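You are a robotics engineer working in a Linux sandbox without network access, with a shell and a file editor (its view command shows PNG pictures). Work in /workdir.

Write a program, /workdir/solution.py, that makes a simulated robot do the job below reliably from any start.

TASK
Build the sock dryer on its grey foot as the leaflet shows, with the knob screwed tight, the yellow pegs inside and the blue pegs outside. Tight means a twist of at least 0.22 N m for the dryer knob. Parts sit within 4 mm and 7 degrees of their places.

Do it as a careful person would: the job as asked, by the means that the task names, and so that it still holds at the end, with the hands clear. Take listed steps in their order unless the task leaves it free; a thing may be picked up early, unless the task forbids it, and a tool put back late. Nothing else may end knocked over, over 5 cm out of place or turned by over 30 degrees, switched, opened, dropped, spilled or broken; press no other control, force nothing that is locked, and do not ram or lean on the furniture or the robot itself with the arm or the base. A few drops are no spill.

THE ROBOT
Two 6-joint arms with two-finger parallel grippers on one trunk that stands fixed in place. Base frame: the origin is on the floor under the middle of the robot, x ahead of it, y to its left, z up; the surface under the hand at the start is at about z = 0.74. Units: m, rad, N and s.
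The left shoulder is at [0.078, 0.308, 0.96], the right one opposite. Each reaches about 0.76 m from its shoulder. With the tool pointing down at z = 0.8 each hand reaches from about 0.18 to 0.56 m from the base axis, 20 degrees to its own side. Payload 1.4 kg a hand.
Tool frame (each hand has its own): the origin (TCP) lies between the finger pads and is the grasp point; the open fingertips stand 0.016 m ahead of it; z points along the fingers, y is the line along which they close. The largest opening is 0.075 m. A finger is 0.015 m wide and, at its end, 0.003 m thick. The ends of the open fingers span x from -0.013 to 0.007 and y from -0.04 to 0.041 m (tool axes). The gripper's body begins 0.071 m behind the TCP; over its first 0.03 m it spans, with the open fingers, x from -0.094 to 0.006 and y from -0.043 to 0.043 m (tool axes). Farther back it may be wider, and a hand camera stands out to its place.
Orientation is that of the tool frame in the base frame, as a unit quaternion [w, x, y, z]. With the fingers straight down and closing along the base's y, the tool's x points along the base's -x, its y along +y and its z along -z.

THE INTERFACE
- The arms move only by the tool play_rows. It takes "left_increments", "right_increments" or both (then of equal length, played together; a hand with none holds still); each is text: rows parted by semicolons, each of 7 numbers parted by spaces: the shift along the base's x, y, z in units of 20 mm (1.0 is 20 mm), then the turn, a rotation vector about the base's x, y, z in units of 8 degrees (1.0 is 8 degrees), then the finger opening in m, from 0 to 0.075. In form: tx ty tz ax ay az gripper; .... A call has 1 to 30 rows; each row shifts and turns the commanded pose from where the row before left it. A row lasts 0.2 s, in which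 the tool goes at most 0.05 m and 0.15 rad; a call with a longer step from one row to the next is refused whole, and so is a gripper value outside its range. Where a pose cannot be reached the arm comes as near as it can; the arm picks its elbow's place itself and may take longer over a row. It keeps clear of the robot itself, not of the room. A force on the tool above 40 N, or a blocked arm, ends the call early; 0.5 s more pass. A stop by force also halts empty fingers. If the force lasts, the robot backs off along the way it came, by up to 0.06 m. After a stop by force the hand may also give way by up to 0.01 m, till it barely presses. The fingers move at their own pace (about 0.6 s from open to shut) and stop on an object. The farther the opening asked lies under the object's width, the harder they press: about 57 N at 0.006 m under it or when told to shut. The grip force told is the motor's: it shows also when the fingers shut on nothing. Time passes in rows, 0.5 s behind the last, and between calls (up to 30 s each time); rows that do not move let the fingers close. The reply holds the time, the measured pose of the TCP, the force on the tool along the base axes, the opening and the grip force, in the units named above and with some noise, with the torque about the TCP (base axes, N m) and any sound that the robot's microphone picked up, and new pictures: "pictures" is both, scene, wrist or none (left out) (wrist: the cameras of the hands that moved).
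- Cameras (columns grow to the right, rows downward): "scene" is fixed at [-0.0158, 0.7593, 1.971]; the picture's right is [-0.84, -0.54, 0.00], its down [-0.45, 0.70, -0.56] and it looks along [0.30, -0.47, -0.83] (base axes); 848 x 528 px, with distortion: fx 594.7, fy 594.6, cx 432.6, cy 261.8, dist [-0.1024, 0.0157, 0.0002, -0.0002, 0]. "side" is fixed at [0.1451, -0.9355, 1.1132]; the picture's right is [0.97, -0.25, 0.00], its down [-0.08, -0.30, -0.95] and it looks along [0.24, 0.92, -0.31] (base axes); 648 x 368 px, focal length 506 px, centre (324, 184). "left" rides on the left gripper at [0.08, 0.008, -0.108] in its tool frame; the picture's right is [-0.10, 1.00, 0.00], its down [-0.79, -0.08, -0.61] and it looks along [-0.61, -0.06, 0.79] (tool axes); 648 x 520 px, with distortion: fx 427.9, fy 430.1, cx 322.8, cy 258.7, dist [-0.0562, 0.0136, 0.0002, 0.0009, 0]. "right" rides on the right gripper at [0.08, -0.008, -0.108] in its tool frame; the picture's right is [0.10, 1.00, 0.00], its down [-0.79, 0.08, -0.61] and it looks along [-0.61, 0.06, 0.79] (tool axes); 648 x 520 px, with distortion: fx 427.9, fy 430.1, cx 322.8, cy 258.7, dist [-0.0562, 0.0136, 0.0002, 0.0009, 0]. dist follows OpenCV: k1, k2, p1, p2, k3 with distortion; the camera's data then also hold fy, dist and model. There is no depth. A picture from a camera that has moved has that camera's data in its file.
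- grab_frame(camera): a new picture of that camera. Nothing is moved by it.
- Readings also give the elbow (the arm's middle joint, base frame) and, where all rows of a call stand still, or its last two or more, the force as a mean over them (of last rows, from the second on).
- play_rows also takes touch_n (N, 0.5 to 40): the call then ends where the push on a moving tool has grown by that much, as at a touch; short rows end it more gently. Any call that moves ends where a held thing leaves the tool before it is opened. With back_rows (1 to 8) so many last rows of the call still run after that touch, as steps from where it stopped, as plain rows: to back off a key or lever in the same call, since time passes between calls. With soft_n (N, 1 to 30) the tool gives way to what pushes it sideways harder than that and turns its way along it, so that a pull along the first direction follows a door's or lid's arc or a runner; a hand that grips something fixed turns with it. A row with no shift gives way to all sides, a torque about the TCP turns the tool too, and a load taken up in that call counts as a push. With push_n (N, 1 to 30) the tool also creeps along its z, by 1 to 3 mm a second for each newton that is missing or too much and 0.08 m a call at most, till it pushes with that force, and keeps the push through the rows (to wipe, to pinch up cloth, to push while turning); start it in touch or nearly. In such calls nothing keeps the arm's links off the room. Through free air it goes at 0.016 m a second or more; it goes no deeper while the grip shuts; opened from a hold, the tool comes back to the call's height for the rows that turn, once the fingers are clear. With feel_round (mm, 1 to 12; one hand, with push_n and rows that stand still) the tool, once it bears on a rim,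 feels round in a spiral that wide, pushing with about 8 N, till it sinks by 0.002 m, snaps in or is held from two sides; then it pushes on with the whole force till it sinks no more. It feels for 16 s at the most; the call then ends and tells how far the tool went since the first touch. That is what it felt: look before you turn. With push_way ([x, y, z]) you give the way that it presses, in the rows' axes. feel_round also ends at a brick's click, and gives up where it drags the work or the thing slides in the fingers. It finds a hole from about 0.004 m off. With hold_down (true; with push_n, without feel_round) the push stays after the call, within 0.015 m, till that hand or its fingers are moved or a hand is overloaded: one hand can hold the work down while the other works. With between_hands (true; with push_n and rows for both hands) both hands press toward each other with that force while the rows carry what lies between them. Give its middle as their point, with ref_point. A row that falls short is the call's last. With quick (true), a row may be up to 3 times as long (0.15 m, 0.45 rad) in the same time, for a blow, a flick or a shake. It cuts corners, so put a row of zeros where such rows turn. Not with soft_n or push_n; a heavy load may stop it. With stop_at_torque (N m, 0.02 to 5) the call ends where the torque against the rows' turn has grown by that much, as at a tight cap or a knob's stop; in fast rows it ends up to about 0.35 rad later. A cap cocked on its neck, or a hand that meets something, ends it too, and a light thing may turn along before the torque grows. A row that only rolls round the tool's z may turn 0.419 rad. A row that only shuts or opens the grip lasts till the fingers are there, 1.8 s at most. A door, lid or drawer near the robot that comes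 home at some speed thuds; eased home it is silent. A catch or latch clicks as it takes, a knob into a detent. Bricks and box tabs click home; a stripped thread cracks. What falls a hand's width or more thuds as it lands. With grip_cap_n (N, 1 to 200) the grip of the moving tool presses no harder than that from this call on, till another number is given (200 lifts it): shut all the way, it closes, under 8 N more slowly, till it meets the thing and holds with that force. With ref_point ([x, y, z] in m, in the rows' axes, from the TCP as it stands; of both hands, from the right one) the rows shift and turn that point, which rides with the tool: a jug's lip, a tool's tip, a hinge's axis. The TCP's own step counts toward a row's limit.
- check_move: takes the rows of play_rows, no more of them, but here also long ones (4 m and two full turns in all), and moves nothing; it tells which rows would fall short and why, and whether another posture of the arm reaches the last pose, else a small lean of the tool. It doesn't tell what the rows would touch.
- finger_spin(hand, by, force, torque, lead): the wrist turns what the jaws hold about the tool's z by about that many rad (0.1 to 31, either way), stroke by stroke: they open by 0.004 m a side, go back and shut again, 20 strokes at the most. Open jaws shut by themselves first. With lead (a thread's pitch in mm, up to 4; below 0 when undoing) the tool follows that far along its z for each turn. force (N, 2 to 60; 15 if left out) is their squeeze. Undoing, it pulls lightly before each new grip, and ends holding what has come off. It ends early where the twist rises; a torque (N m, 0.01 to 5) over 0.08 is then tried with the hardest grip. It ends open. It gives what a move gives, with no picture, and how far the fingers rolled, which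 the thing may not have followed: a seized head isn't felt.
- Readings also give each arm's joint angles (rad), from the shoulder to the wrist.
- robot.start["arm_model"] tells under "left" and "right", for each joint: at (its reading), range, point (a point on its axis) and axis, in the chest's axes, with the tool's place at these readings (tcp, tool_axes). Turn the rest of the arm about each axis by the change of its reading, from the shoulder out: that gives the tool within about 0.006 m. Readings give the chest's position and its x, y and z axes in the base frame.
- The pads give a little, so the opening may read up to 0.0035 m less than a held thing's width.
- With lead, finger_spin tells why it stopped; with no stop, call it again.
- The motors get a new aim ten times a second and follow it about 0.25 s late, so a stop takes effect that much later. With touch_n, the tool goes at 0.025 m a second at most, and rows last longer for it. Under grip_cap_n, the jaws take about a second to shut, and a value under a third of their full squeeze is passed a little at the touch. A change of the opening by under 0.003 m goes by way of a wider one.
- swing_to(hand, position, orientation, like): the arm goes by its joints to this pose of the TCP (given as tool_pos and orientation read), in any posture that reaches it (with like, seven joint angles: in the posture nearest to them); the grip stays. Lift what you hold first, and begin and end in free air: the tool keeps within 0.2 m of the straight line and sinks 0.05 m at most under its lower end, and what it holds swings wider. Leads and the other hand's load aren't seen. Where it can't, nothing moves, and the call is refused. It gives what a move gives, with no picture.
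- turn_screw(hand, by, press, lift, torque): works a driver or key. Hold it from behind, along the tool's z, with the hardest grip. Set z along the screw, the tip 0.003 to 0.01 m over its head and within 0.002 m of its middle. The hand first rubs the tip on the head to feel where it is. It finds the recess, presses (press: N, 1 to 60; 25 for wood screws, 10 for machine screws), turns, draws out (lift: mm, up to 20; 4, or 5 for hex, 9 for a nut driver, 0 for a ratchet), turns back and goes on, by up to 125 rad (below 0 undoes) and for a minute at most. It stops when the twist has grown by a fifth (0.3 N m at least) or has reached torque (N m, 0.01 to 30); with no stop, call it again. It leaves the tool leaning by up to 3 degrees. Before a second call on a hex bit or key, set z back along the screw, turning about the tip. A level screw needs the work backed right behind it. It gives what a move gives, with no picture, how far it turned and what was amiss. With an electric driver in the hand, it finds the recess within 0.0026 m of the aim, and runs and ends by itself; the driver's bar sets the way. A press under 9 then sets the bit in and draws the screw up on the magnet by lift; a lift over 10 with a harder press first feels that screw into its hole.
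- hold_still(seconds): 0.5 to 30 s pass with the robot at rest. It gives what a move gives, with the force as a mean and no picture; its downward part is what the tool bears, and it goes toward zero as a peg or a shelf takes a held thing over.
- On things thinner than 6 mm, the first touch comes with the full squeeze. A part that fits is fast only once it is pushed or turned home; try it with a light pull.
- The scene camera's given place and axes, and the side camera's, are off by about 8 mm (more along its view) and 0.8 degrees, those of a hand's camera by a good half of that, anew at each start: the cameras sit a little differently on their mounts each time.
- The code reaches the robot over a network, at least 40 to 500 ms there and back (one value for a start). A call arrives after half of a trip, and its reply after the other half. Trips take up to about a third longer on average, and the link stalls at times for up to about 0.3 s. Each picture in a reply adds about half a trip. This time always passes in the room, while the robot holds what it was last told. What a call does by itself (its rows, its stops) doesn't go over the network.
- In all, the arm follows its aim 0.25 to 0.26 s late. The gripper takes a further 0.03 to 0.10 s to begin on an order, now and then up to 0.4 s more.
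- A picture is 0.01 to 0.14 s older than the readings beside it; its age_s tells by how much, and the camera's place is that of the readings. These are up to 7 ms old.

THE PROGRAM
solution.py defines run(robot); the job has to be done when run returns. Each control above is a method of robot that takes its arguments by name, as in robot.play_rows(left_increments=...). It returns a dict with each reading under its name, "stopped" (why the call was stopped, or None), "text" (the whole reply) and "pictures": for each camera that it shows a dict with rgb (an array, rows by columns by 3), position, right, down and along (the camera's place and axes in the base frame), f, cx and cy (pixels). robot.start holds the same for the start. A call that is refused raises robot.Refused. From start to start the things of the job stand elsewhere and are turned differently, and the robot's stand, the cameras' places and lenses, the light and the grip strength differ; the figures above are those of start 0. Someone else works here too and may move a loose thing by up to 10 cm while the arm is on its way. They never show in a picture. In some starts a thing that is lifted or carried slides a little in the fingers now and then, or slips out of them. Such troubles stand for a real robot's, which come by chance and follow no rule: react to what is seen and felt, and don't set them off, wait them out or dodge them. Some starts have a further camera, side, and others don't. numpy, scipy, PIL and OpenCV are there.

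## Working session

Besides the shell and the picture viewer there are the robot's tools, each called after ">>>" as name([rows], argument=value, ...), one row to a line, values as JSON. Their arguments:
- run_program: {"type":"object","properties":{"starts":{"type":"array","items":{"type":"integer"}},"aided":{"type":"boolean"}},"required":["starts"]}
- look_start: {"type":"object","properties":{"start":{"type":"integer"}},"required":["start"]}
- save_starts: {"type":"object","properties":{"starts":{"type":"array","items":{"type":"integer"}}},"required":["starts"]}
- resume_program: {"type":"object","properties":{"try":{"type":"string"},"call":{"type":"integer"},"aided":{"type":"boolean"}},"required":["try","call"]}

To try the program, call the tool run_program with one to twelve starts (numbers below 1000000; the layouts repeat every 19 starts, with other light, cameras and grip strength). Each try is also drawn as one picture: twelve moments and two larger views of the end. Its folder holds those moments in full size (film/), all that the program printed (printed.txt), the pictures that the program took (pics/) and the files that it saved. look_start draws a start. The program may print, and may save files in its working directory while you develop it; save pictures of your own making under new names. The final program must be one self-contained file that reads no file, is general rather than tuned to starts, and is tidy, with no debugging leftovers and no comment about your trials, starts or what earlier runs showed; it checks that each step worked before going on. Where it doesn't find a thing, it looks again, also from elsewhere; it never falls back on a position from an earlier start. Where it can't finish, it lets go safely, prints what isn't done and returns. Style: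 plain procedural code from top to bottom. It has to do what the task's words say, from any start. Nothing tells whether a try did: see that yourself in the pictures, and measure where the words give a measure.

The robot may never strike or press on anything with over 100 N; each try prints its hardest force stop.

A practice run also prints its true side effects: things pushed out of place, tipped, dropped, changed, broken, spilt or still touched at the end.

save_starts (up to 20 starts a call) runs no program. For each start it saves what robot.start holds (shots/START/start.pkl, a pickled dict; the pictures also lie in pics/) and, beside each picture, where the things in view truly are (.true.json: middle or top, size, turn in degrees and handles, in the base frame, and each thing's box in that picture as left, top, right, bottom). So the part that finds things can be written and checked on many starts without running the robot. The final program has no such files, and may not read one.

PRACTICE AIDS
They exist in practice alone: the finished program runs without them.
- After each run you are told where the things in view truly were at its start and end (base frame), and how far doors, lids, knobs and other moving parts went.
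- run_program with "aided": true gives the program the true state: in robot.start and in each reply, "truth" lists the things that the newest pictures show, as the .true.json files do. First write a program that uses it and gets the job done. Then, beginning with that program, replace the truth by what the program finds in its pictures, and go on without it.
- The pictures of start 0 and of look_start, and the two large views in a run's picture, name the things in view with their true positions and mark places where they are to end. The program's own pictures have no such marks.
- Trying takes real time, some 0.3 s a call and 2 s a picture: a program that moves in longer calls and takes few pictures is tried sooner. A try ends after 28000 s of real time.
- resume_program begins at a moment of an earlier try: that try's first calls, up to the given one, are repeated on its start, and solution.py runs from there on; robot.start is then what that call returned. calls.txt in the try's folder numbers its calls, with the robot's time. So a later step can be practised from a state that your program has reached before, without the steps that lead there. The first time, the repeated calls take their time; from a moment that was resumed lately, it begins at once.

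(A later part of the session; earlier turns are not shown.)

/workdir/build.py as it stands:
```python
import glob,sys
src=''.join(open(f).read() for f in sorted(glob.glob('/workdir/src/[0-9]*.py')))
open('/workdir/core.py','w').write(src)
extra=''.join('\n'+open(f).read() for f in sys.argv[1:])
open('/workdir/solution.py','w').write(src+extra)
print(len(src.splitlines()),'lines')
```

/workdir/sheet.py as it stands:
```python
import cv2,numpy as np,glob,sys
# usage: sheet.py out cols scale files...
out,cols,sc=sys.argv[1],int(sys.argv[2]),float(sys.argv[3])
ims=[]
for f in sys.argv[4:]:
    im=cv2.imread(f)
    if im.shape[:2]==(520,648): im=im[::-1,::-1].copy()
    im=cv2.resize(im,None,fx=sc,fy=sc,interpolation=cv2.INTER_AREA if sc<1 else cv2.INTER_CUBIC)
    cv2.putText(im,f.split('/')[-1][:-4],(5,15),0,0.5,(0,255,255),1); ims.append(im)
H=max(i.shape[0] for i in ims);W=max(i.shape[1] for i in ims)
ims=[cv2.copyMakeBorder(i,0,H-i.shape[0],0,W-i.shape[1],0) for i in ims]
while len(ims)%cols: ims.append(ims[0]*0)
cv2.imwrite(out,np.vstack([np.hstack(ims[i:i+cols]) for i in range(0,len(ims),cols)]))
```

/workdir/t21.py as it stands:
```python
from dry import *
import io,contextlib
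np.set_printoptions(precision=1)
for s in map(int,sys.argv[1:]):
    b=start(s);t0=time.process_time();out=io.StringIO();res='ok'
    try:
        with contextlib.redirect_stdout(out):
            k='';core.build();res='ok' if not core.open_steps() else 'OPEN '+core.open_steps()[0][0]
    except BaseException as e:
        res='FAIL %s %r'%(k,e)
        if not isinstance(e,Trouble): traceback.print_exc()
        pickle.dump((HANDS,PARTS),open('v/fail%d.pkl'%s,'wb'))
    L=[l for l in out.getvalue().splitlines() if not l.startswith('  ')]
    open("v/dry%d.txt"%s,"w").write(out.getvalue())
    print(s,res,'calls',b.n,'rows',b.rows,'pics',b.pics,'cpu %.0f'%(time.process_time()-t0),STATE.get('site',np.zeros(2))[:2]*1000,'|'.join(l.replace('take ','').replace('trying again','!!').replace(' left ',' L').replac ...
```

```bash
cd /workdir && grep -v '# DEBUG' src/80_job.py; ls runs | tail -15; df -h /workdir | tail -1
```

```text
# ---------------------------------------------------------------- making room

BEST_SITE = np.array([0.295, 0.025])
DRYER_ROOM = make_model(TEAL, [MODELS['dish']['edges'][:, :14]],
                        [(0, 0, 119, 0, 18, 33), (0, 0, 70, 0, 0, 18), (0, 0, 12, 0, 33, 232)])
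DRYER_BLOCKS = np.vstack([DRYER_ROOM['blocks'], np.array([0, 0, 121, 0, 215, 225]) * MM])
SMALL = ('arm', 'hub', 'knob')


def way_gap(name, sites):
    """For each site, the gap between a thing and the foot on its way there, and between it and the dish there."""
    foot, part = PARTS['foot']['T'][:3, 3], PARTS[name]
    ways = shift(foot + np.linspace(0, 1, 9)[:, None, None] * (sites - foot))
    gaps = gap_to(load_balls('foot', ways), part['model'], part['T'])
    way = np.where(gaps[1:].min(0) < gaps[0] - 0.001, gaps[1:].min(0), 0.05)
    balls = stuffing(DRYER_ROOM)
    return way, gap_to((sites[:, None] + balls[:, :3], balls[:, 3]), part['model'], part['T'])


def choose_site():
    """Where the dryer is built: both hands must reach its top, and the dish needs room."""
    sites = np.mgrid[0.29:0.4:0.01, -0.04:0.14:0.01, TABLE:TABLE + 0.5].reshape(3, -1).T
    costs = norm((sites[:, :2] - BEST_SITE) * [60, 30])
    for name, part in PARTS.items():
        if name != 'foot' and part['on'] is None:
            way, room = way_gap(name, sites)
            if part['kind'] in SMALL:
                costs += 0.5 * ((way < 0.012) | (room < 0.022))
            else:
                costs += 400 * np.maximum(0.012 - way, 0) + (name != 'dish') * 400 * np.maximum(0.014 - room, 0)
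    return sites[costs.argmin()]


def with_dryer(site):
    return np.vstack([ROOM, DRYER_BLOCKS + [site[0], site[1], 0, 0, TABLE, TABLE]])


def within_reach(name, room):
    costs = grips(PARTS[name]['kind'])['firm']
    return any((np.isfinite(taking_costs(hand, name, PARTS[name]['T'], costs, room=room))).sum() > 3 for hand in SIDE)


def free_spots(name, pose, turning):
    """Poses like this one on free spots of the table, well clear of the dryer and of the foot's way; the best first."""
    part, site, random = PARTS[name], STATE['site'], STATE['random']
    places = random.uniform([0.26, -0.48, 0], [0.55, 0.5, 0], (900, 3)) + UP * (TABLE - lowest_point(name, pose))
    centred = shift(carry(pose, part['model']['middle']) * [-1, -1, 0]) @ pose
    spots = shift(places) @ turn(2, random.normal(0, turning, len(places))) @ centred
    balls = load_balls(name, spots)
    gap = np.min([clearance(balls, [name], ROOM[1:]), gap_to(balls, DRYER_ROOM, shift(site))] +
                 [gap_to(balls, MODELS['foot'], shift(p)) for p in np.linspace(PARTS['foot']['T'][:3, 3], site, 5)], 0)
    costs = 4 * norm((places - middle_of(part))[:, :2]) + 3 * np.maximum(places[:, 0] - 0.42, 0)
    costs += 60 * (0.05 - gap) + 9 * (gap < 0.02)
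    return spots[np.argsort(costs)[:min((gap > 0.02).sum(), 50)]]


def move_aside(name):
    """Lays a small part on a free spot."""
    part, table = PARTS[name], grips(PARTS[name]['kind'])
    spots = free_spots(name, part['T'], 1.2)
    best = (np.inf, None, None, None)
    for hand in SIDE:
        costs = taking_costs(hand, name, part['T'], table['cost'] + part['failed'])
        for rank, spot in enumerate(spots):
            if costs.min() + 0.03 * rank < best[0]:
                total = taking_costs(hand, name, spot, costs, 60, with_dryer(STATE['site'])) + 0.03 * rank
                best = min(best, (total.min(), hand, total.argmin(), spot), key=lambda b: b[0])
    _, hand, number, spot = best
    if hand is None:
        study(name)
        raise Trouble('no way to move the ' + name)
    take_up(hand, name, number)
    put_away(hand, [spot])


def set_down(hand, spot):
    H = HANDS[hand]
    name = H['holds']
    travel(hand, shift(UP * 0.035) @ spot @ inv(H['grasp']))
    slide_to(hand, shift(UP * 0.006) @ spot @ inv(H['grasp']))
    press(hand, [shift(-UP * 0.003) @ spot @ inv(H['grasp'])], [NONE])
    let_go(hand, 'loose', back=STANDOFF)
    PARTS[name]['failed'] = 0
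    note(name, spot, [])
    locate(take_picture(hand), name)


def put_away(hand, wanted=()):
    """Lays down what a hand holds: where it is wanted, or in a pose in which it rests, or else as low as it can."""
    H = HANDS[hand]
    name, part = H['holds'], PARTS[H['holds']]
    rests = rests_of(part['kind'])[::2]
    anyhow = [pointing(NONE, 0, lean * DEG) @ turn(0, roll * DEG) @ H['grasp'] for lean in range(-30, 76, 15)
              for roll in (-40, 0, 40)]
    for given, poses in ((wanted, []), ([T for on, T, _ in part['homes'] if on is None], rests), ([], anyhow)):
        spots = np.array([*given, *[T for pose in poses for T in free_spots(name, pose, 3)], EYE])
        at, middles = spots @ inv(H['grasp']), carry(spots, part['model']['middle'])
        costs = 4 * norm(middles - middle_of(part)) + 150 * (middles[:, 2] - TABLE) * (poses is anyhow)
        costs = np.where(clearance(load_balls(name, spots), [name]) > -0.004, costs, np.inf)
        keys = np.stack([at, at @ shift(-UP * STANDOFF), shift(UP * 0.04) @ at], 1)
        costs = stance_costs(hand, keys, np.full(len(at), H['held_width'] + 0.01), costs, [name], least=0)
        if np.isfinite(costs.min()):
            return set_down(hand, spots[costs.argmin()])
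    raise Trouble('no place to lay the %s down' % name)


def slide_foot(site):
    """The foot is too heavy to lift; it is drawn over the table by its boss, and turned square to the robot."""
    table, start = grips('foot'), PARTS['foot']['T']
    goal = shift(site) @ turn(2, heading(start) - wrap(heading(start), np.pi / 2))
    best = (np.inf, None, None)
    for hand in SIDE:
        costs = table['cost'] + table['placing'] + 0.2 * (hand == 'right') + PARTS['foot']['failed']
        for share in (0, 0.5, 1):
            costs = taking_costs(hand, 'foot', blend(start, goal, share), costs, 600)
        best = min(best, (costs.min(), hand, costs.argmin()), key=lambda b: b[0])
    _, hand, number = best
    if hand is None:
        raise Trouble('cannot reach the foot')
    if gap_to_other_hand(hand, gripper_balls(goal @ table['pose'][number], OPEN)) < 0.05:
        park(OTHER[hand])
    take(hand, 'foot', number)
    target = goal @ inv(HANDS[hand]['grasp'])
    upright, lead = tool(hand), lead_for(hand, UP * 6.0, middle_of(PARTS['foot']))
    for _ in range(40):
        now = error_about(upright[:3, 3], tool(hand), upright) * [1, 1, 0, 0, 0, 1]
        miss = error_about(upright[:3, 3], target, upright) * [1, 1, 0, 0, 0, 1] - now
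        if norm(miss[:3]) < 0.0055 and abs(miss[5]) < 3 * DEG or norm(STATE['reply'][hand + '_ft_force']) > 26:
            break
        share = min(1, 0.016 / (norm(miss[:3]) + 1e-9), 0.2 / (abs(miss[5]) + 1e-9))
        step = shift(upright[:3, 3]) @ delta(now + share * miss) @ shift(-upright[:3, 3]) @ upright
        aims = np.linspace(HANDS[hand]['q'], joints_for(hand, step), 4)[[1, 2, 3, 3]] + lead
        if send({hand: links(hand, aims)[3]}):
            break
        lead = aims[-1] - HANDS[hand]['q']
    let_go(hand, 'loose', back=STANDOFF)
    T = PARTS['foot']['T']
    note('foot', shift([*T[:2, 3], TABLE]) @ turn(2, heading(T)), [])
    set_opening(hand, OPEN)
    locate(look(hand), 'foot')


def make_room():
    """One move toward a clear site with the foot on it."""
    if holder():
        return put_away(holder())
    if missing():
        look_for_lost()
    if 'foot' not in PARTS:
        raise Trouble('cannot find the foot')
    site, foot = STATE.setdefault('site', choose_site()), PARTS['foot']['T']
    placed = norm(foot[:3, 3] - site) < 0.012 and abs(wrap(heading(foot), np.pi / 2)) < 7 * DEG
    small = [name for name, part in PARTS.items() if part['kind'] in SMALL]
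    for name in small:
        way, room = way_gap(name, (foot[:3, 3] if placed else site)[None])
        if way[0] < 0.012 or room[0] < (0.012 if placed else 0.022):
            return move_aside(name)
    if not placed:
        return slide_foot(site)
    for name in small:
        if not PARTS[name].get('reach_checked'):
            PARTS[name]['reach_checked'] = True
            if not within_reach(name, with_dryer(site)) and within_reach(name, ROOM):
                return move_aside(name)
    STATE['room_made'] = True


# ---------------------------------------------------------------- the job

ORDER = ('dish', 'post', 'hub', 'arm', 'knob', 'yellow', 'blue')


def holder():
    return next((hand for hand in SIDE if HANDS[hand]['holds']), None)


def fetch(kind):
    """Takes up the part of this kind that is easiest to fit."""
    loose = [name for name in names_of(kind) if PARTS[name]['state'] == 'loose']
    if not loose:
        look_for_lost()
        raise Trouble('no %s at hand' % kind)
    goals = goals_for(kind)
    cost, hand, number, _, name = min([(*plan_direct(name, goals), name) for name in loose], key=lambda p: p[0])
    for other in loose if cost > 3.5 else []:
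        plans = (cost, hand, number, name), (*plan_hand_over(other, goals), other)
        cost, hand, number, name = min(plans, key=lambda p: p[0])
        if np.isfinite(cost):
            break
    if hand is None:
        return move_aside(loose[STATE['random'].integers(len(loose))])
    take_up(hand, name, number)


def check_seat(pic, name):
    """Makes sure by sight that a part which has been let go sits in its place."""
    part = PARTS[name]
    height = lowest_seen(pic, name, SEATED[part['kind']])
    if np.isinf(height):
        part['state'] = 'loose'
        find_dryer()
        lose(name)
        look_for_lost()
        raise Trouble('the %s was not seen in its place' % name)
    if height > SEATED[part['kind']]:
        part.update(state='loose', T=part['T'] @ shift(UP * height))
        raise Trouble('the %s is not home' % name)


def fit_one(kind):
    """Fits one more part of this kind, going on from whatever a hand holds."""
    if holder() and PARTS[HANDS[holder()]['holds']]['kind'] != kind:
        return put_away(holder())
    if not holder():
        return fetch(kind)
    hand = holder()
    place = choose_place(hand)
    if place is None:
        hand = hand_over(hand, goals_for(kind))
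        place = choose_place(hand)
    if place is None:
        raise Trouble('cannot reach the place of the ' + kind)
    on, seat = place
    name = HANDS[hand]['holds']
    put_in(hand, on, seat)
    PARTS[name]['place'] = place
    let_go(hand, 'fitted', on)
    set_pose(name, PARTS[on]['T'] @ seat)
    check_seat(take_picture(hand), name)


def inspect():
    """A last look at the finished dryer; a peg that has left its place is fitted again."""
    pic = find_dryer()
    for name in fitted('yellow') + fitted('blue'):
        check_seat(pic, name)
    for hand in SIDE:
        park(hand)
    STATE['inspected'] = True


# ---------------------------------------------------------------- when something goes wrong

def back_off(hand):
    """Draws a hand out of a tight place: up or back, or sideways if only the robot is near."""
    H = HANDS[hand]
    place, H['place'] = H['place'], None
    if H['holds'] and place:
        draw_out(hand, *place)
    if not H['holds'] and H['opening'] == 0 and H['width'] > 0.004:
        relax(hand, H['width'] + 0.01)
    for _ in range(4):
        if travel_gap(hand, H['q']) < 0.006:
            now = tool(hand)
            ways = [UP * 0.025] + [-0.03 * now[:3, 2]] * (not H['holds'])
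            if clearance(present_balls(hand, H['q']), room=ROOM[:1]) > 0.006 and not HANDS[OTHER[hand]]['holds']:
                ways += list(0.025 * turns(8)[:, :3, 0])
            q = joints_for(hand, shift(np.array(ways)[:, None] * [[0.3], [0.6], [1]]) @ now)
            gaps = np.where(slack(q).min(1) > 0, travel_gap(hand, np.nan_to_num(q)).mean(1), -1)
            if gaps.max() > travel_gap(hand, H['q']) - 0.001:
                slide_to(hand, shift(ways[gaps.argmax()]) @ now, 0.008, free=False)


def check_foot():
    """The dish hides the foot, which may have been moved; so the dish is laid down and the foot is looked at."""
    put_away(holder())
    STATE['room_made'] = False
    locate(picture_of(carry(PARTS['foot']['T'], MODELS['foot']['edges'][::3, :3]), 0.18, 0.28, ['foot']), 'foot')


def recover(troubles):
    """After a trouble: the hands back off, what is lost is looked for, and a grip that keeps failing is given up."""
    slipped = [H for hand, H in HANDS.items() if has_slipped(hand)]
    for H in slipped:
        lose(H['holds'])
        H['holds'] = None
    for hand in sorted(SIDE, key=lambda h: bool(HANDS[h]['holds'])):
        back_off(hand)
    if slipped:
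        look_for_lost()
    for hand in free_hands() if troubles > 1 else []:
        park(hand)
    if holder() and HANDS[holder()]['holds'] == 'dish':
        check_foot()
    if holder() and troubles % 4 == 0:
        put_away(holder())


def attempt_to(action, *arguments, tries=1):
    """Runs an action till it goes through; tells whether it did."""
    for _ in range(tries):
        try:
            action(*arguments)
            return True
        except Exception as trouble:
            print('trying again:', trouble)
    return False


def lower_and_open(hand):
    """The last resort for a held thing: it goes straight down till it touches something, and is let go there."""
    fall = lowest_point(HANDS[hand]['holds'], PARTS[HANDS[hand]['holds']]['T']) - TABLE + 0.004
    follow({hand: straight(hand, shift(-UP * fall) @ tool(hand))[1:]}, free=False, touch_n=6)
    let_go(hand, 'loose')


def withdraw():
    """Leaves both hands empty and clear of everything."""
    attempt_to(recover, 1, tries=2)
    for hand in SIDE:
        if HANDS[hand]['holds']:
            attempt_to(lambda: HANDS[hand]['holds'] and put_away(hand), tries=3) or attempt_to(lower_and_open, hand)
    for hand in [*SIDE, *SIDE]:
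        attempt_to(park, hand)


# ---------------------------------------------------------------- the whole job

def open_steps():
    """The steps of the leaflet that are still open, in their order: name, function, arguments."""
    steps = [] if STATE.get('room_made') else [('the foot', make_room)]
    for kind in ORDER:
        steps += [('%s %d' % (kind, k + 1), fit_one, kind) for k in range(len(fitted(kind)), WANTED[kind])]
        if kind == 'knob' and 'twist' not in PARTS.get('knob', {}):
            steps.append(('tightening the knob', tighten))
    return steps + ([] if STATE.get('inspected') else [('the last look', inspect)])


def build():
    """Works on the open steps in their order, till none is left or one of them keeps failing."""
    rounds, troubles = {}, {}
    while open_steps():
        name, *step = open_steps()[0]
        rounds[name] = rounds.get(name, 0) + 1
        if rounds[name] > 48 or troubles.get(name, 0) > 19:
            return
        if not attempt_to(*step):
            troubles[name] = troubles.get(name, 0) + 1
            attempt_to(recover, troubles[name], tries=3)


def run(robot):
    set_up(robot)
    if attempt_to(survey, robot):
        build()
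    withdraw()
    left = [step[0] for step in open_steps()]
    print('Not done: ' + ', '.join(left) if left else 'The sock dryer is built.')
027_start128
027_start129
028_start122
029_start130
029_start131
029_start132
029_start133
029_start134
029_start135
029_start136
029_start137
029_start138
029_start139
029_start140
029_start141
/dev/vda        252G  7.7G   74G  10% /
```

```bash
cd /workdir && python build.py x_dev.py && (timeout 550 python t21.py 3 2>&1 | tail -5); cat runs/029_start132/printed.txt | head -20; cat runs/029_start135/printed.txt | head; cat runs/029_start138/printed.txt | head -40
```

```text
3055 lines
3 ok calls 300 rows 2103 pics 111 cpu 28 [290.   0.] dish L0.3||post L0.2||hub L1.1||arm1 L0.4||arm0 R2.1||arm2 L1.3||arm3 R2.3||knob L0.9||yellow1 R1.0||yellow0 R1.1||yellow6 R1.2||yellow7 R1.3||blue2 R1.0||blue3 R1.2||blue4 R1.4||blue5 R1.4|
trying again: the dish is not where it was
trying again: the place of the post is not where it was
trying again: the place of the post is not where it was
trying again: the yellow6 does not go in
trying again: the blue5 is not where it was
The sock dryer is built.
trying again: the post does not go in
trying again: the post does not go in
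The sock dryer is built.
trying again: the arm2 slipped out of the right hand
looking elsewhere: stopped on the way: stopped in row 1 (right hand): the held thing left the tool; the commanded pose is now the measured one
trying again: cannot see the foot
trying again: the foot is not where it was
trying again: the dish slipped out of the left hand
not found so far: dish
trying again: the dish is not where it was
trying again: no dish at hand
not found so far: dish
trying again: the dish is not where it was
trying again: no dish at hand
not found so far: dish
trying again: the dish is not where it was
trying again: no dish at hand
not found so far: dish
trying again: the dish is not where it was
trying again: no dish at hand
not found so far: dish
trying again: the dish is not where it was
trying again: no dish at hand
not found so far: dish
trying again: the dish is not where it was
not found so far: dish
trying again: no dish at hand
trying again: no dish at hand
not found so far: dish
trying again: the dish is not where it was
trying again: no dish at hand
not found so far: dish
trying again: the dish is not where it was
trying again: no dish at hand
not found so far: dish
trying again: the dish is not where it was
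Not done: dish 1, post 1, hub 1, arm 1, arm 2, arm 3, arm 4, knob 1, tightening the knob, yellow 1, yellow 2, yellow 3, yellow 4, blue 1, blue 2, blue 3, blue 4, the last look
```

View /workdir/runs/029_start141/film.png

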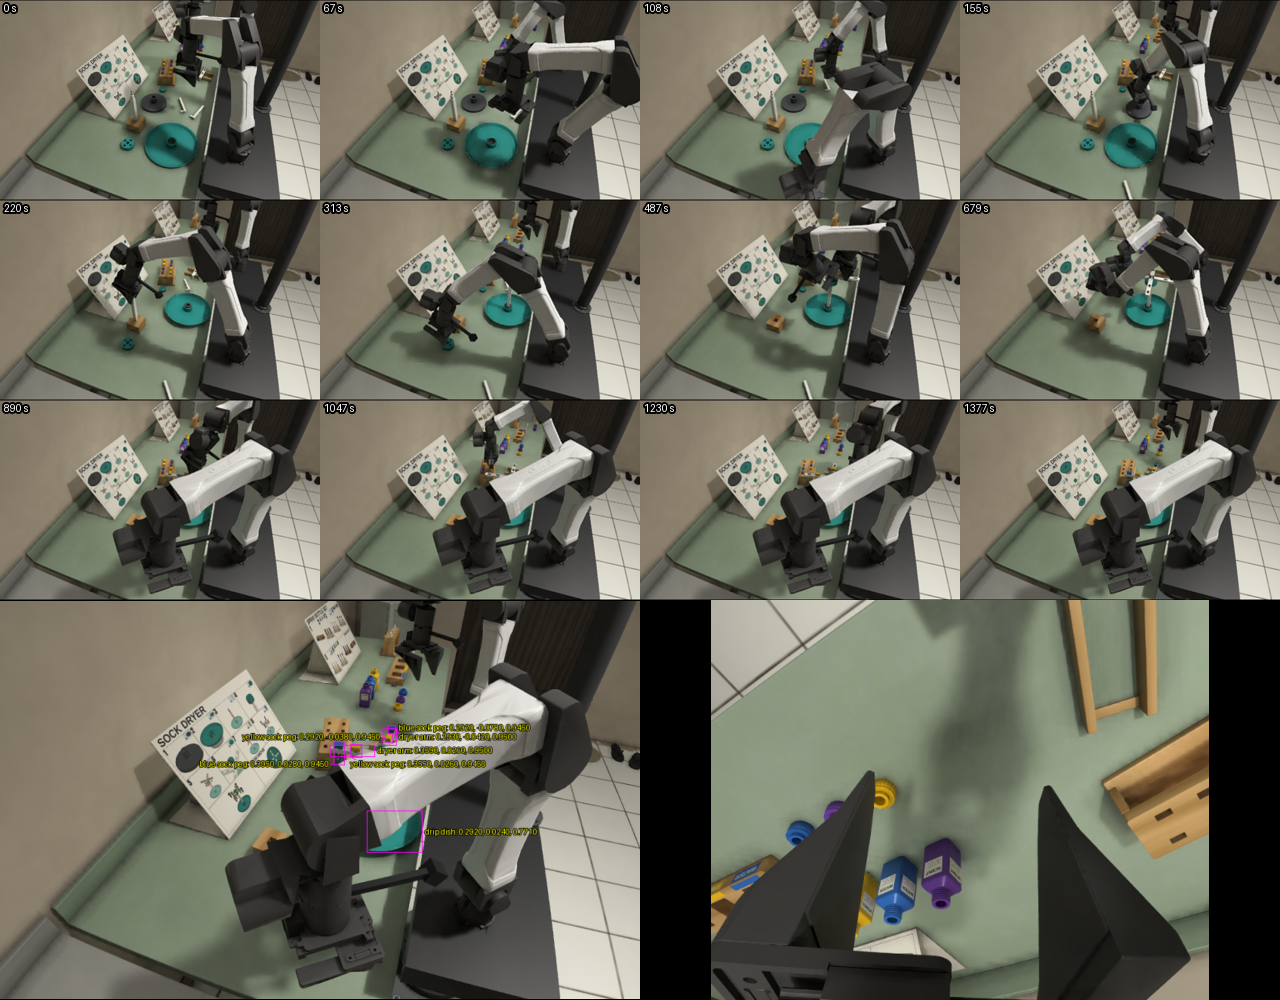

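```bash
cd /workdir && for s in 130 131 132 133 134 135 136 137 139 140 141; do ls runs/029_start$s/pics/*.png | tail -1; done > v/l.txt; cat v/l.txt | head -3; python sheet.py v/ends.png 4 0.5 $(cat v/l.txt)
```

```text
runs/029_start130/pics/713_right.png
runs/029_start131/pics/729_right.png
runs/029_start132/pics/867_left.png
```

View /workdir/v/ends.png

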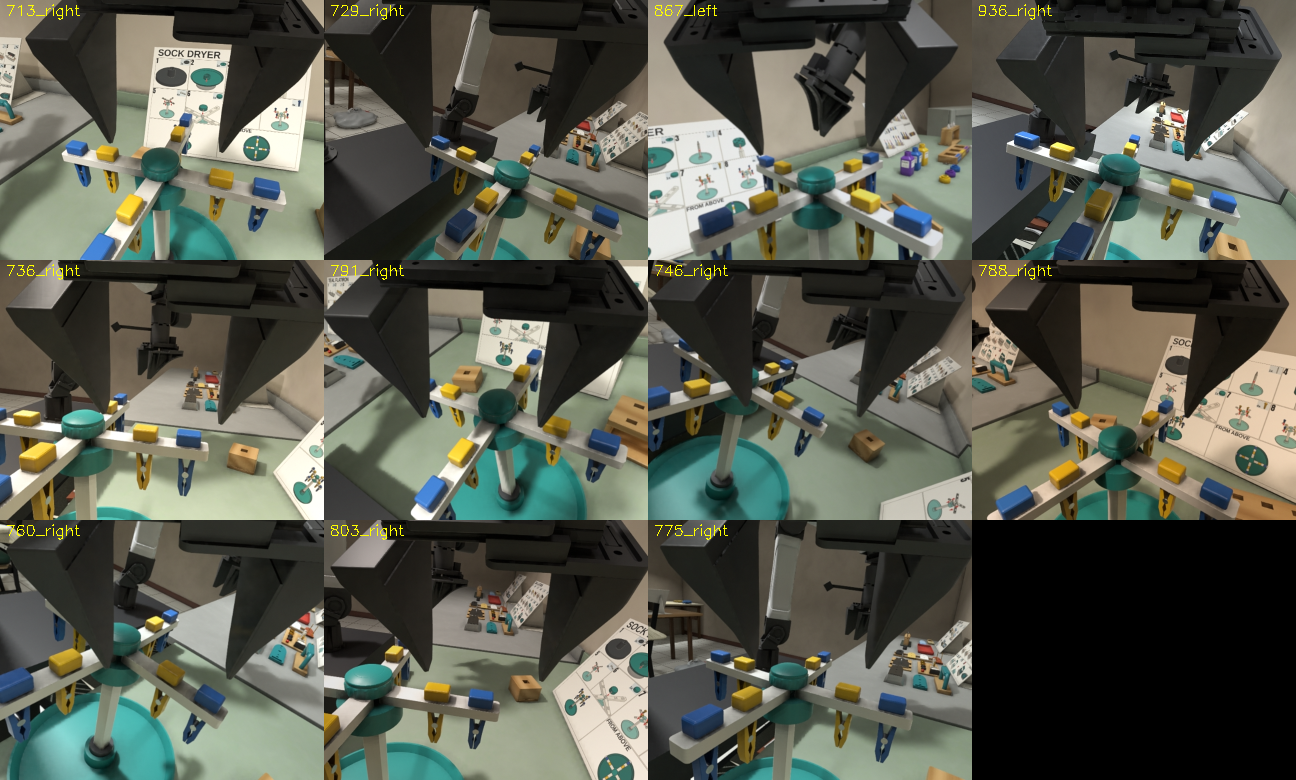

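>>> run_program(starts=[138,132,135])

```text
start 138: the program ran to its end; ended at 1145 s after 670 calls; force stops 0; side effects: none; picture: runs/030_start138/film.png
truly, at the start (base frame, m): dryer foot middle [0.344, 0.152, 0.766], turned -94.0 degrees; drip dish middle [0.331, 0.475, 0.753], turned -88.0 degrees; square post middle [0.534, 0.363, 0.855], turned -94.0 degrees; dryer hub middle [0.531, 0.488, 0.751], turned -86.0 degrees; dryer arm middle [0.204, 0.209, 0.749], turned 15.0 degrees; yellow sock peg middle [0.434, -0.032, 0.788], turned -102.0 degrees; blue sock peg middle [0.481, -0.042, 0.788], turned -102.0 degrees; dryer arm middle [0.23, -0.041, 0.749], turned 16.0 degrees; yellow sock peg middle [0.425, -0.077, 0.788], turned -102.0 degrees; blue sock peg middle [0.472, -0.087, 0.788], turned -102.0 degrees; dryer arm middle [0.26, -0.171, 0.759], turned -104.0 degrees; yellow sock peg middle [0.462, -0.132, 0.788], turned -102.0 degrees; blue sock peg middle [0.415, -0.123, 0.788], turned -102.0 degrees; dryer arm middle [0.307, -0.183, 0.759], turned -104.0 degrees; yellow sock peg middle [0.453, -0.177, 0.788], turned -102.0 degrees; blue sock peg middle [0.406, -0.168, 0.788], turned -102.0 degrees
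truly, at the end (base frame, m): dryer foot middle [0.295, 0.039, 0.766], turned -90.0 degrees; drip dish middle [0.295, 0.04, 0.771], turned -86.0 degrees; square post middle [0.295, 0.039, 0.865], turned -90.0 degrees; dryer hub middle [0.295, 0.039, 0.944], turned 179.0 degrees; dryer arm middle [0.361, 0.041, 0.95], turned 3.0 degrees; yellow sock peg middle [0.357, 0.041, 0.945], turned -179.0 degrees; blue sock peg middle [0.193, 0.039, 0.945], turned -3.0 degrees; dryer arm middle [0.297, 0.104, 0.95], turned 89.0 degrees; yellow sock peg middle [0.297, 0.101, 0.945], turned -91.0 degrees; blue sock peg middle [0.294, -0.063, 0.945], turned -91.0 degrees; dryer arm middle [0.294, -0.027, 0.95], turned -91.0 degrees; yellow sock peg middle [0.234, 0.039, 0.945], turned -1.0 degrees; blue sock peg middle [0.397, 0.042, 0.945], turned 3.0 degrees; dryer arm middle [0.23, 0.039, 0.95], turned 180.0 degrees; yellow sock peg middle [0.294, -0.024, 0.945], turned -90.0 degrees; blue sock peg middle [0.298, 0.141, 0.945], turned -91.0 degrees
step end calls 670 cpu 74 troubles 0

start 132: the program ran to its end; ended at 1265 s after 705 calls; force stops 0; side effects: none; picture: runs/030_start132/film.png
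truly, at the start (base frame, m): dryer foot middle [0.447, 0.067, 0.766], turned -110.0 degrees; drip dish middle [0.333, 0.31, 0.753], turned -90.0 degrees; square post middle [0.512, 0.265, 0.855], turned -82.0 degrees; dryer hub middle [0.545, 0.386, 0.751], turned 27.0 degrees; dryer arm middle [0.296, -0.349, 0.749], turned -5.0 degrees; yellow sock peg middle [0.506, -0.214, 0.788], turned -85.0 degrees; blue sock peg middle [0.554, -0.21, 0.788], turned -85.0 degrees; dryer arm middle [0.376, -0.131, 0.749], turned 103.0 degrees; yellow sock peg middle [0.511, -0.26, 0.788], turned -85.0 degrees; blue sock peg middle [0.559, -0.256, 0.788], turned -85.0 degrees; dryer arm middle [0.372, -0.319, 0.759], turned -120.0 degrees; yellow sock peg middle [0.563, -0.301, 0.788], turned -85.0 degrees; blue sock peg middle [0.515, -0.306, 0.788], turned -85.0 degrees; dryer arm middle [0.304, 0.079, 0.749], turned -108.0 degrees; yellow sock peg middle [0.567, -0.347, 0.788], turned -85.0 degrees; blue sock peg middle [0.52, -0.352, 0.788], turned -85.0 degrees
truly, at the end (base frame, m): dryer foot middle [0.299, 0.043, 0.766], turned -91.0 degrees; drip dish middle [0.299, 0.044, 0.771], turned 2.0 degrees; square post middle [0.299, 0.043, 0.865], turned 179.0 degrees; dryer hub middle [0.299, 0.043, 0.944], turned -1.0 degrees; dryer arm middle [0.233, 0.047, 0.95], turned 175.0 degrees; yellow sock peg middle [0.3, -0.019, 0.945], turned -87.0 degrees; blue sock peg middle [0.401, 0.041, 0.945], turned -1.0 degrees; dryer arm middle [0.3, 0.109, 0.95], turned 89.0 degrees; yellow sock peg middle [0.3, 0.105, 0.945], turned 89.0 degrees; blue sock peg middle [0.301, -0.059, 0.945], turned -89.0 degrees; dryer arm middle [0.3, -0.022, 0.95], turned -88.0 degrees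; yellow sock peg middle [0.361, 0.041, 0.945], turned 0.0 degrees; blue sock peg middle [0.301, 0.145, 0.945], turned 90.0 degrees; dryer arm middle [0.364, 0.041, 0.95], turned -1.0 degrees; yellow sock peg middle [0.237, 0.047, 0.945], turned -3.0 degrees; blue sock peg middle [0.197, 0.05, 0.945], turned -5.0 degrees
step end calls 705 cpu 111 troubles 0

start 135: the program ran to its end; ended at 1408 s after 752 calls; force stops 0; side effects: none; picture: runs/030_start135/film.png
truly, at the start (base frame, m): dryer foot middle [0.455, 0.058, 0.766], turned 142.0 degrees; drip dish middle [0.318, 0.337, 0.753], turned -94.0 degrees; square post middle [0.539, 0.274, 0.855], turned -75.0 degrees; dryer hub middle [0.501, 0.397, 0.751], turned 36.0 degrees; dryer arm middle [0.22, -0.305, 0.759], turned -86.0 degrees; yellow sock peg middle [0.487, -0.135, 0.788], turned -102.0 degrees; blue sock peg middle [0.534, -0.145, 0.788], turned -102.0 degrees; dryer arm middle [0.268, -0.301, 0.759], turned -86.0 degrees; yellow sock peg middle [0.477, -0.18, 0.788], turned -102.0 degrees; blue sock peg middle [0.524, -0.19, 0.788], turned -102.0 degrees; dryer arm middle [0.257, -0.049, 0.749], turned -162.0 degrees; yellow sock peg middle [0.515, -0.235, 0.788], turned -102.0 degrees; blue sock peg middle [0.468, -0.225, 0.788], turned -102.0 degrees; dryer arm middle [0.285, -0.141, 0.749], turned 167.0 degrees; yellow sock peg middle [0.506, -0.28, 0.788], turned -102.0 degrees; blue sock peg middle [0.459, -0.27, 0.788], turned -102.0 degrees
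truly, at the end (base frame, m): dryer foot middle [0.299, 0.024, 0.766], turned 180.0 degrees; drip dish middle [0.298, 0.025, 0.771], turned -6.0 degrees; square post middle [0.299, 0.024, 0.865], turned 178.0 degrees; dryer hub middle [0.299, 0.024, 0.944], turned 88.0 degrees; dryer arm middle [0.233, 0.024, 0.95], turned -179.0 degrees; yellow sock peg middle [0.294, -0.037, 0.945], turned -94.0 degrees; blue sock peg middle [0.303, 0.127, 0.945], turned -92.0 degrees; dryer arm middle [0.294, -0.041, 0.95], turned -95.0 degrees; yellow sock peg middle [0.237, 0.024, 0.945], turned -1.0 degrees; blue sock peg middle [0.4, 0.021, 0.945], turned 177.0 degrees; dryer arm middle [0.301, 0.09, 0.95], turned 88.0 degrees; yellow sock peg middle [0.36, 0.022, 0.945], turned -1.0 degrees; blue sock peg middle [0.197, 0.023, 0.945], turned 2.0 degrees; dryer arm middle [0.364, 0.022, 0.95], turned -2.0 degrees; yellow sock peg middle [0.301, 0.087, 0.945], turned -92.0 degrees; blue sock peg middle [0.29, -0.077, 0.945], turned -95.0 degrees
step end calls 752 cpu 99 troubles 3
```

```bash
cd /workdir; cp solution_029_final.py solution.py; grep -n "trying again" runs/030_start135/printed.txt; ls runs/030_start135 | head; awk '/post/{f=1} f{print} /step hub/{exit}' runs/030_start135/printed.txt | cut -c1-200 | tail -90
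```

```text
calls.txt
cp15.pkl
cp199.pkl
cp225.pkl
cp254.pkl
cp287.pkl
cp331.pkl
cp381.pkl
cp412.pkl
cp510.pkl
```

```bash
cd /workdir && ls runs/030_start135 | grep -v "^cp" | head -20; cat runs/030_start135/printed.txt | head -5; cat x_dev.py | head -70
```

```text
calls.txt
f0000.pkl
f0002.pkl
f0003.pkl
f0005.pkl
f0006.pkl
f0008.pkl
f0009.pkl
f0011.pkl
f0012.pkl
f0014.pkl
f0015.pkl
f0018.pkl
f0024.pkl
f0032.pkl
f0037.pkl
f0064.pkl
f0067.pkl
f0072.pkl
f0074.pkl
step end calls 752 cpu 99 troubles 3
import pickle,time,os,traceback,builtins
STOP=None
MAXCALLS=1400
VERBOSE=False
np.set_printoptions(precision=1,suppress=True,linewidth=200)
_TXT=open('texts.txt','w',buffering=1);_LOG=open('log.txt','w',buffering=1);_N=[0];_P=[0];_CUR={}
def print(*a,end='\n'):
    builtins.print(*a,end=end,file=_LOG)
    if a and str(a[0]).startswith('trying again'): _CUR['tr']=_CUR.get('tr',0)+1;builtins.print('  @%d'%_N[0],file=_LOG)
def say(*a): builtins.print(*a);print(*a)
class _Robot:
    def __init__(s,r): s.r=r;s.start=r.start;s.Refused=r.Refused
    def __getattr__(s,k):
        def f(**kw):
            _N[0]+=1;_CUR['n']=_CUR.get('n',0)+1
            if _CUR['n']>MAXCALLS: raise SystemExit('too many calls')
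            r=getattr(s.r,k)(**kw)
            builtins.print(_N[0],k,{a:(b.count(';')+1 if 'incr' in a else b) for a,b in kw.items()},r.get('text','')[:1500].replace('\n',' | '),file=_TXT)
            if 'out of reach' in r.get('text',''): print('  [%d %s]'%(_N[0],r['text'].split('out of reach')[1].split('\n')[0][36:]))
            if r.get('stopped'): print('  [%d stopped: %s]'%(_N[0],r['stopped']))
            for key in r:
                if 'sound' in key and r[key]: print('  [%d %s]'%(_N[0],r[key]))
            if r.get('truth'): _CUR['truth']=r['truth']
            return r
        return f
def _overlay():
    p=_CUR.pop('pic',None)
    if p is None: return
    pickle.dump(dict(pic={a:b for a,b in p.items() if a not in('layers','drawn','rgb','fits','snap')},fits=p.pop('fits',{}),snap=p.pop('snap',None)),open('f%04d.pkl'%p['n'],'wb'))
    im=cv2.resize((255*(p['rgb'][...,::-1]/255.)**0.75).astype(np.uint8),None,fx=2,fy=2,interpolation=cv2.INTER_CUBIC);t=''
    for key,(uv,cr,sc) in p.pop('drawn',{}).items():
        t+=' %s%d'%(key,sc*100)
        for u,c in zip(uv,cr): cv2.circle(im,tuple((((u+.5)*2-.5)*16).astype(int)),16,(0,200,255) if c else (0,0,255),-1,cv2.LINE_AA,4)
    im=im[::-1,::-1].copy();cv2.putText(im,'%d'%p['n']+t,(4,30),0,1,(0,255,255),2);cv2.imwrite('o%04d.jpg'%p['n'],im,[1,88])
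_take=take_picture;_fit=fit;_OPEN=[]
def take_picture(hand,pic=None):
    while len(_OPEN)>1: _CUR['pic']=_OPEN.pop(0);_overlay()
    p=_take(hand,pic);p['n']=_N[0];_OPEN.append(p);_P[0]+=1
    p['snap']=({h:{a:b for a,b in v.items() if a not in('lens','prior')} for h,v in HANDS.items()},{n:dict(v,model=None,failed=0) for n,v in PARTS.items()})
    return p
def fit(pic,model,guess,axes,doubt,covers,start=None,spans=(6,4,3,2,2)):
    f=_fit(pic,model,guess,axes,doubt,covers,start,spans)
    if f['count'] and any(pic is p for p in _OPEN):
        key=next((k for k,m in list(MODELS.items())+list(HEADS.items()) if np.array_equal(m['blocks'],model['blocks'])),'f')[:3]+('' if len(model['blocks'])!=2 or model['colour']!=PLAIN else '%d'%(carry(guess,model['middle'])[:2].sum()*25%10))
        _,_,uv,_,cr=outline(pic,model,f['T'],covers);old=pic.setdefault('fits',{}).get(key)
        if old is None or f['evidence']>old['evidence']:
            pic.setdefault('drawn',{})[key]=(uv,cr,f['match']);pic['fits'][key]=dict(T=f['T'],guess=guess,axes=axes,doubt=doubt,cov=covers,match=f['match'],score=f['score'],count=f['count'],evidence=f['evidence'],n=len(model['edges']))
    return f
def checkpoint(k):
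    S={a:b for a,b in STATE.items() if a not in('robot','aligned','reply')};H={h:dict(v,lens={a:b for a,b in v['lens'].items() if a not in('layers','drawn','fits','snap')}) for h,v in HANDS.items()}
    pickle.dump((k,_N[0],S,H,{n:dict(p,model=None) for n,p in PARTS.items()}),open('cp%d.pkl'%_N[0],'wb'));print('== step',k,'call',_N[0],'pics',_P[0],'cpu %.0f'%time.process_time())
_open=open_steps
def open_steps():
    s=_open();k=s[0][0] if s else 'end'
    if k!=_CUR.get('step') and 'lens' in HANDS['left']: _CUR['step']=k;checkpoint(k)
    if k==STOP: raise SystemExit('stop')
    return s
_run=run
def run(robot):
    try: _run(_Robot(robot))
    except BaseException as e:
        print(traceback.format_exc());say('ended:',repr(e)[:200])
    say('step',_CUR.get('step'),'calls',_N[0],'cpu %.0f'%time.process_time(),'troubles',_CUR.get('tr',0))
    while _OPEN: _CUR['pic']=_OPEN.pop(0);_overlay()
```

```bash
cd /workdir && grep -n -A1 "trying again" runs/030_start135/log.txt; awk '/== step post/{f=1} f{print} /== step hub/{exit}' runs/030_start135/log.txt | cut -c1-220 | tail -90; echo; awk '/== step post/{f=1} f{print} /== step hub/{exit}' runs/030_start132/log.txt | cut -c1-220 | tail -40; grep -h "twist" runs/030_*/log.txt | tail -30 | cut -c1-150
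```

```text
19:trying again: the post does not go in
20-  @126
--
32:trying again: the post does not go in
33-  @159
--
86:trying again: the arm3 sits otherwise in the fingers than thought
87-  @346
== step post 1 call 90 pics 22 cpu 34
take post left 0.5
    align l 72 0 n0     align r 84 96 n42 [ 2.8  1.8  0.2 -0.1 -0.   0. ]
    align l 71 0 n0     align r 89 76 n29 [-0.2  0.4 -0.6 -0.1 -0.1  0.1]

  peck post l [ 1.1 -0.6 39.7]    [ 2.4 -0.2 39.1] [ 1. -1. 11.]
  sway 2    [ 2.1  0.1 39.5] [ 1. -1.  3.]    [ 2.4  0.8 39. ] [-0.  1.  9.]
  out    [ 1.8  0.  48. ] [-2.  1. -2.]    align l 67 0 n0   again foot 75 [-1.8 -0.8  0.   0.   0.  -5.4]
trying again: the post does not go in
  @126
    align l 69 0 n0     align r 75 91 n44 [ 1.3 -0.7 -1.7 -0.1 -0.1 -0.1]
    align l 73 0 n0     align r 92 63 n24 [ 2.  -4.3  1.7 -0.  -0.   0.6]

  peck post l [-2.3  0.  37.9]    [ 0.8 -0.5 28.8] [-0.  0.  0.]
  push    [ 1.   1.1 17.5] [-1.  2. 12.]
  sway 3    [-5.8 -0.8  9.9] [ 2. -1.  3.]
  sway 3    [-9.  -0.7  2.2] [3. 0. 3.]    align l 60 0 n0   home [-1.  -0.3  6.7]

  sway 4    [-12.1   0.1   6.1] [2. 1. 8.]    align l 76 0 n0   home [-13.3   1.6   6.1]

  out    [-9.4 -1.7 42.5] [ 1. -1. -2.]    align l 75 0 n0     align r 67 16 n3     align r 68 5 n1   again foot 68 [-0.5 -0.8  0.   0.   0.  23.8]
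trying again: the post does not go in
  @159
    align l 70 0 n0     align r 82 90 n37 [ 5.2  2.5  1.  -0.1 -0.1 -0. ]
    align l 75 0 n0     align r 87 72 n30 [-0.2  4.2 -2.   0.1 -0.  -0. ]

  peck post l [-0.6 -0.2 38.4]    [ 2.5  1.4 35.9] [ 2. -1.  7.]
  sway 2    [ 2.   3.6 36.5] [ 3. -1.  3.]    [ 2.6  3.6 36.2] [ 2. -0.  7.]
  out    [ 1.8 -0.  43.2] [-1.  1. -1.]    align l 76 0 n0     align r 73 68 n27 [-0.2  1.   4.1 -0.5 -0.2  0.3]

  peck post l [-0.3  0.2 39.1]    [ 0.3  1.1 28.7] [1. 0. 1.]
  push    [ 0.   1.1 10. ] [ 0. -0.  6.]
  sway 3    [ 2.3  1.6 -1.3] [ 2. -3. -1.]    align l 71 0 n0   home [ 0.9  0.3 -2.7]
    check post unseen
    check post 86 89 [-0.2 -0.3  1.8]
== step hub 1 call 199 pics 52 cpu 57

== step post 1 call 108 pics 28 cpu 57
take post left 0.3
  SLID post [ 3.  0. -3.  0. -1.  0.] 80
    align l 80 0 n0     align r 70 90 n41 [ 2.1  2.8  0.5 -0.1 -0.  -0.2]
    align l 81 0 n0     align r 62 67 n27 [ 0.1  1.  -1.2  0.   0.1 -0.2]

  peck post l [-0.9  0.5 39.1]    [ 1.4  0.1 36. ] [ 1. -1.  7.]
  sway 2    [-1.4  0.1 31.3] [ 2. -2.  0.]    [-0.3 -0.5 27.3] [ 2. -0.  1.]
  push    [-1.2  0.6  1.9] [-0.  0.  4.]
  sway 3    [0.9 1.4 2. ] [2. 0. 4.]    align l 82 99 n14   home [-0.6 -0.1  1.8]
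    check post unseen
    check post 80 74 [-0.  -0.2  1.5]
== step hub 1 call 145 pics 37 cpu 63
```

```bash
cd /workdir && ls runs/030_start135/o01*.jpg | tr '\n' ' '; python sheet.py v/a.png 4 0.36 $(ls runs/030_start135/o00{9,X}*.jpg runs/030_start135/o01[0-3]*.jpg 2>/dev/null)
```

```text
runs/030_start135/o0101.jpg runs/030_start135/o0103.jpg runs/030_start135/o0106.jpg runs/030_start135/o0108.jpg runs/030_start135/o0110.jpg runs/030_start135/o0121.jpg runs/030_start135/o0123.jpg runs/030_start135/o0124.jpg runs/030_start135/o0126.jpg runs/030_start135/o0129.jpg runs/030_start135/o0131.jpg runs/030_start135/o0133.jpg runs/030_start135/o0135.jpg runs/030_start135/o0137.jpg runs/030_start135/o0148.jpg runs/030_start135/o0151.jpg runs/030_start135/o0154.jpg runs/030_start135/o0156.jpg runs/030_start135/o0157.jpg runs/030_start135/o0159.jpg runs/030_start135/o0163.jpg runs/030_start135/o0165.jpg runs/030_start135/o0167.jpg runs/030_start135/o0169.jpg runs/030_start135/o0180.jpg runs/030_start135/o0182.jpg runs/030_start135/o0192.jpg runs/030_start135/o0196.jpg runs/030_start135/o0199.jpg 
```

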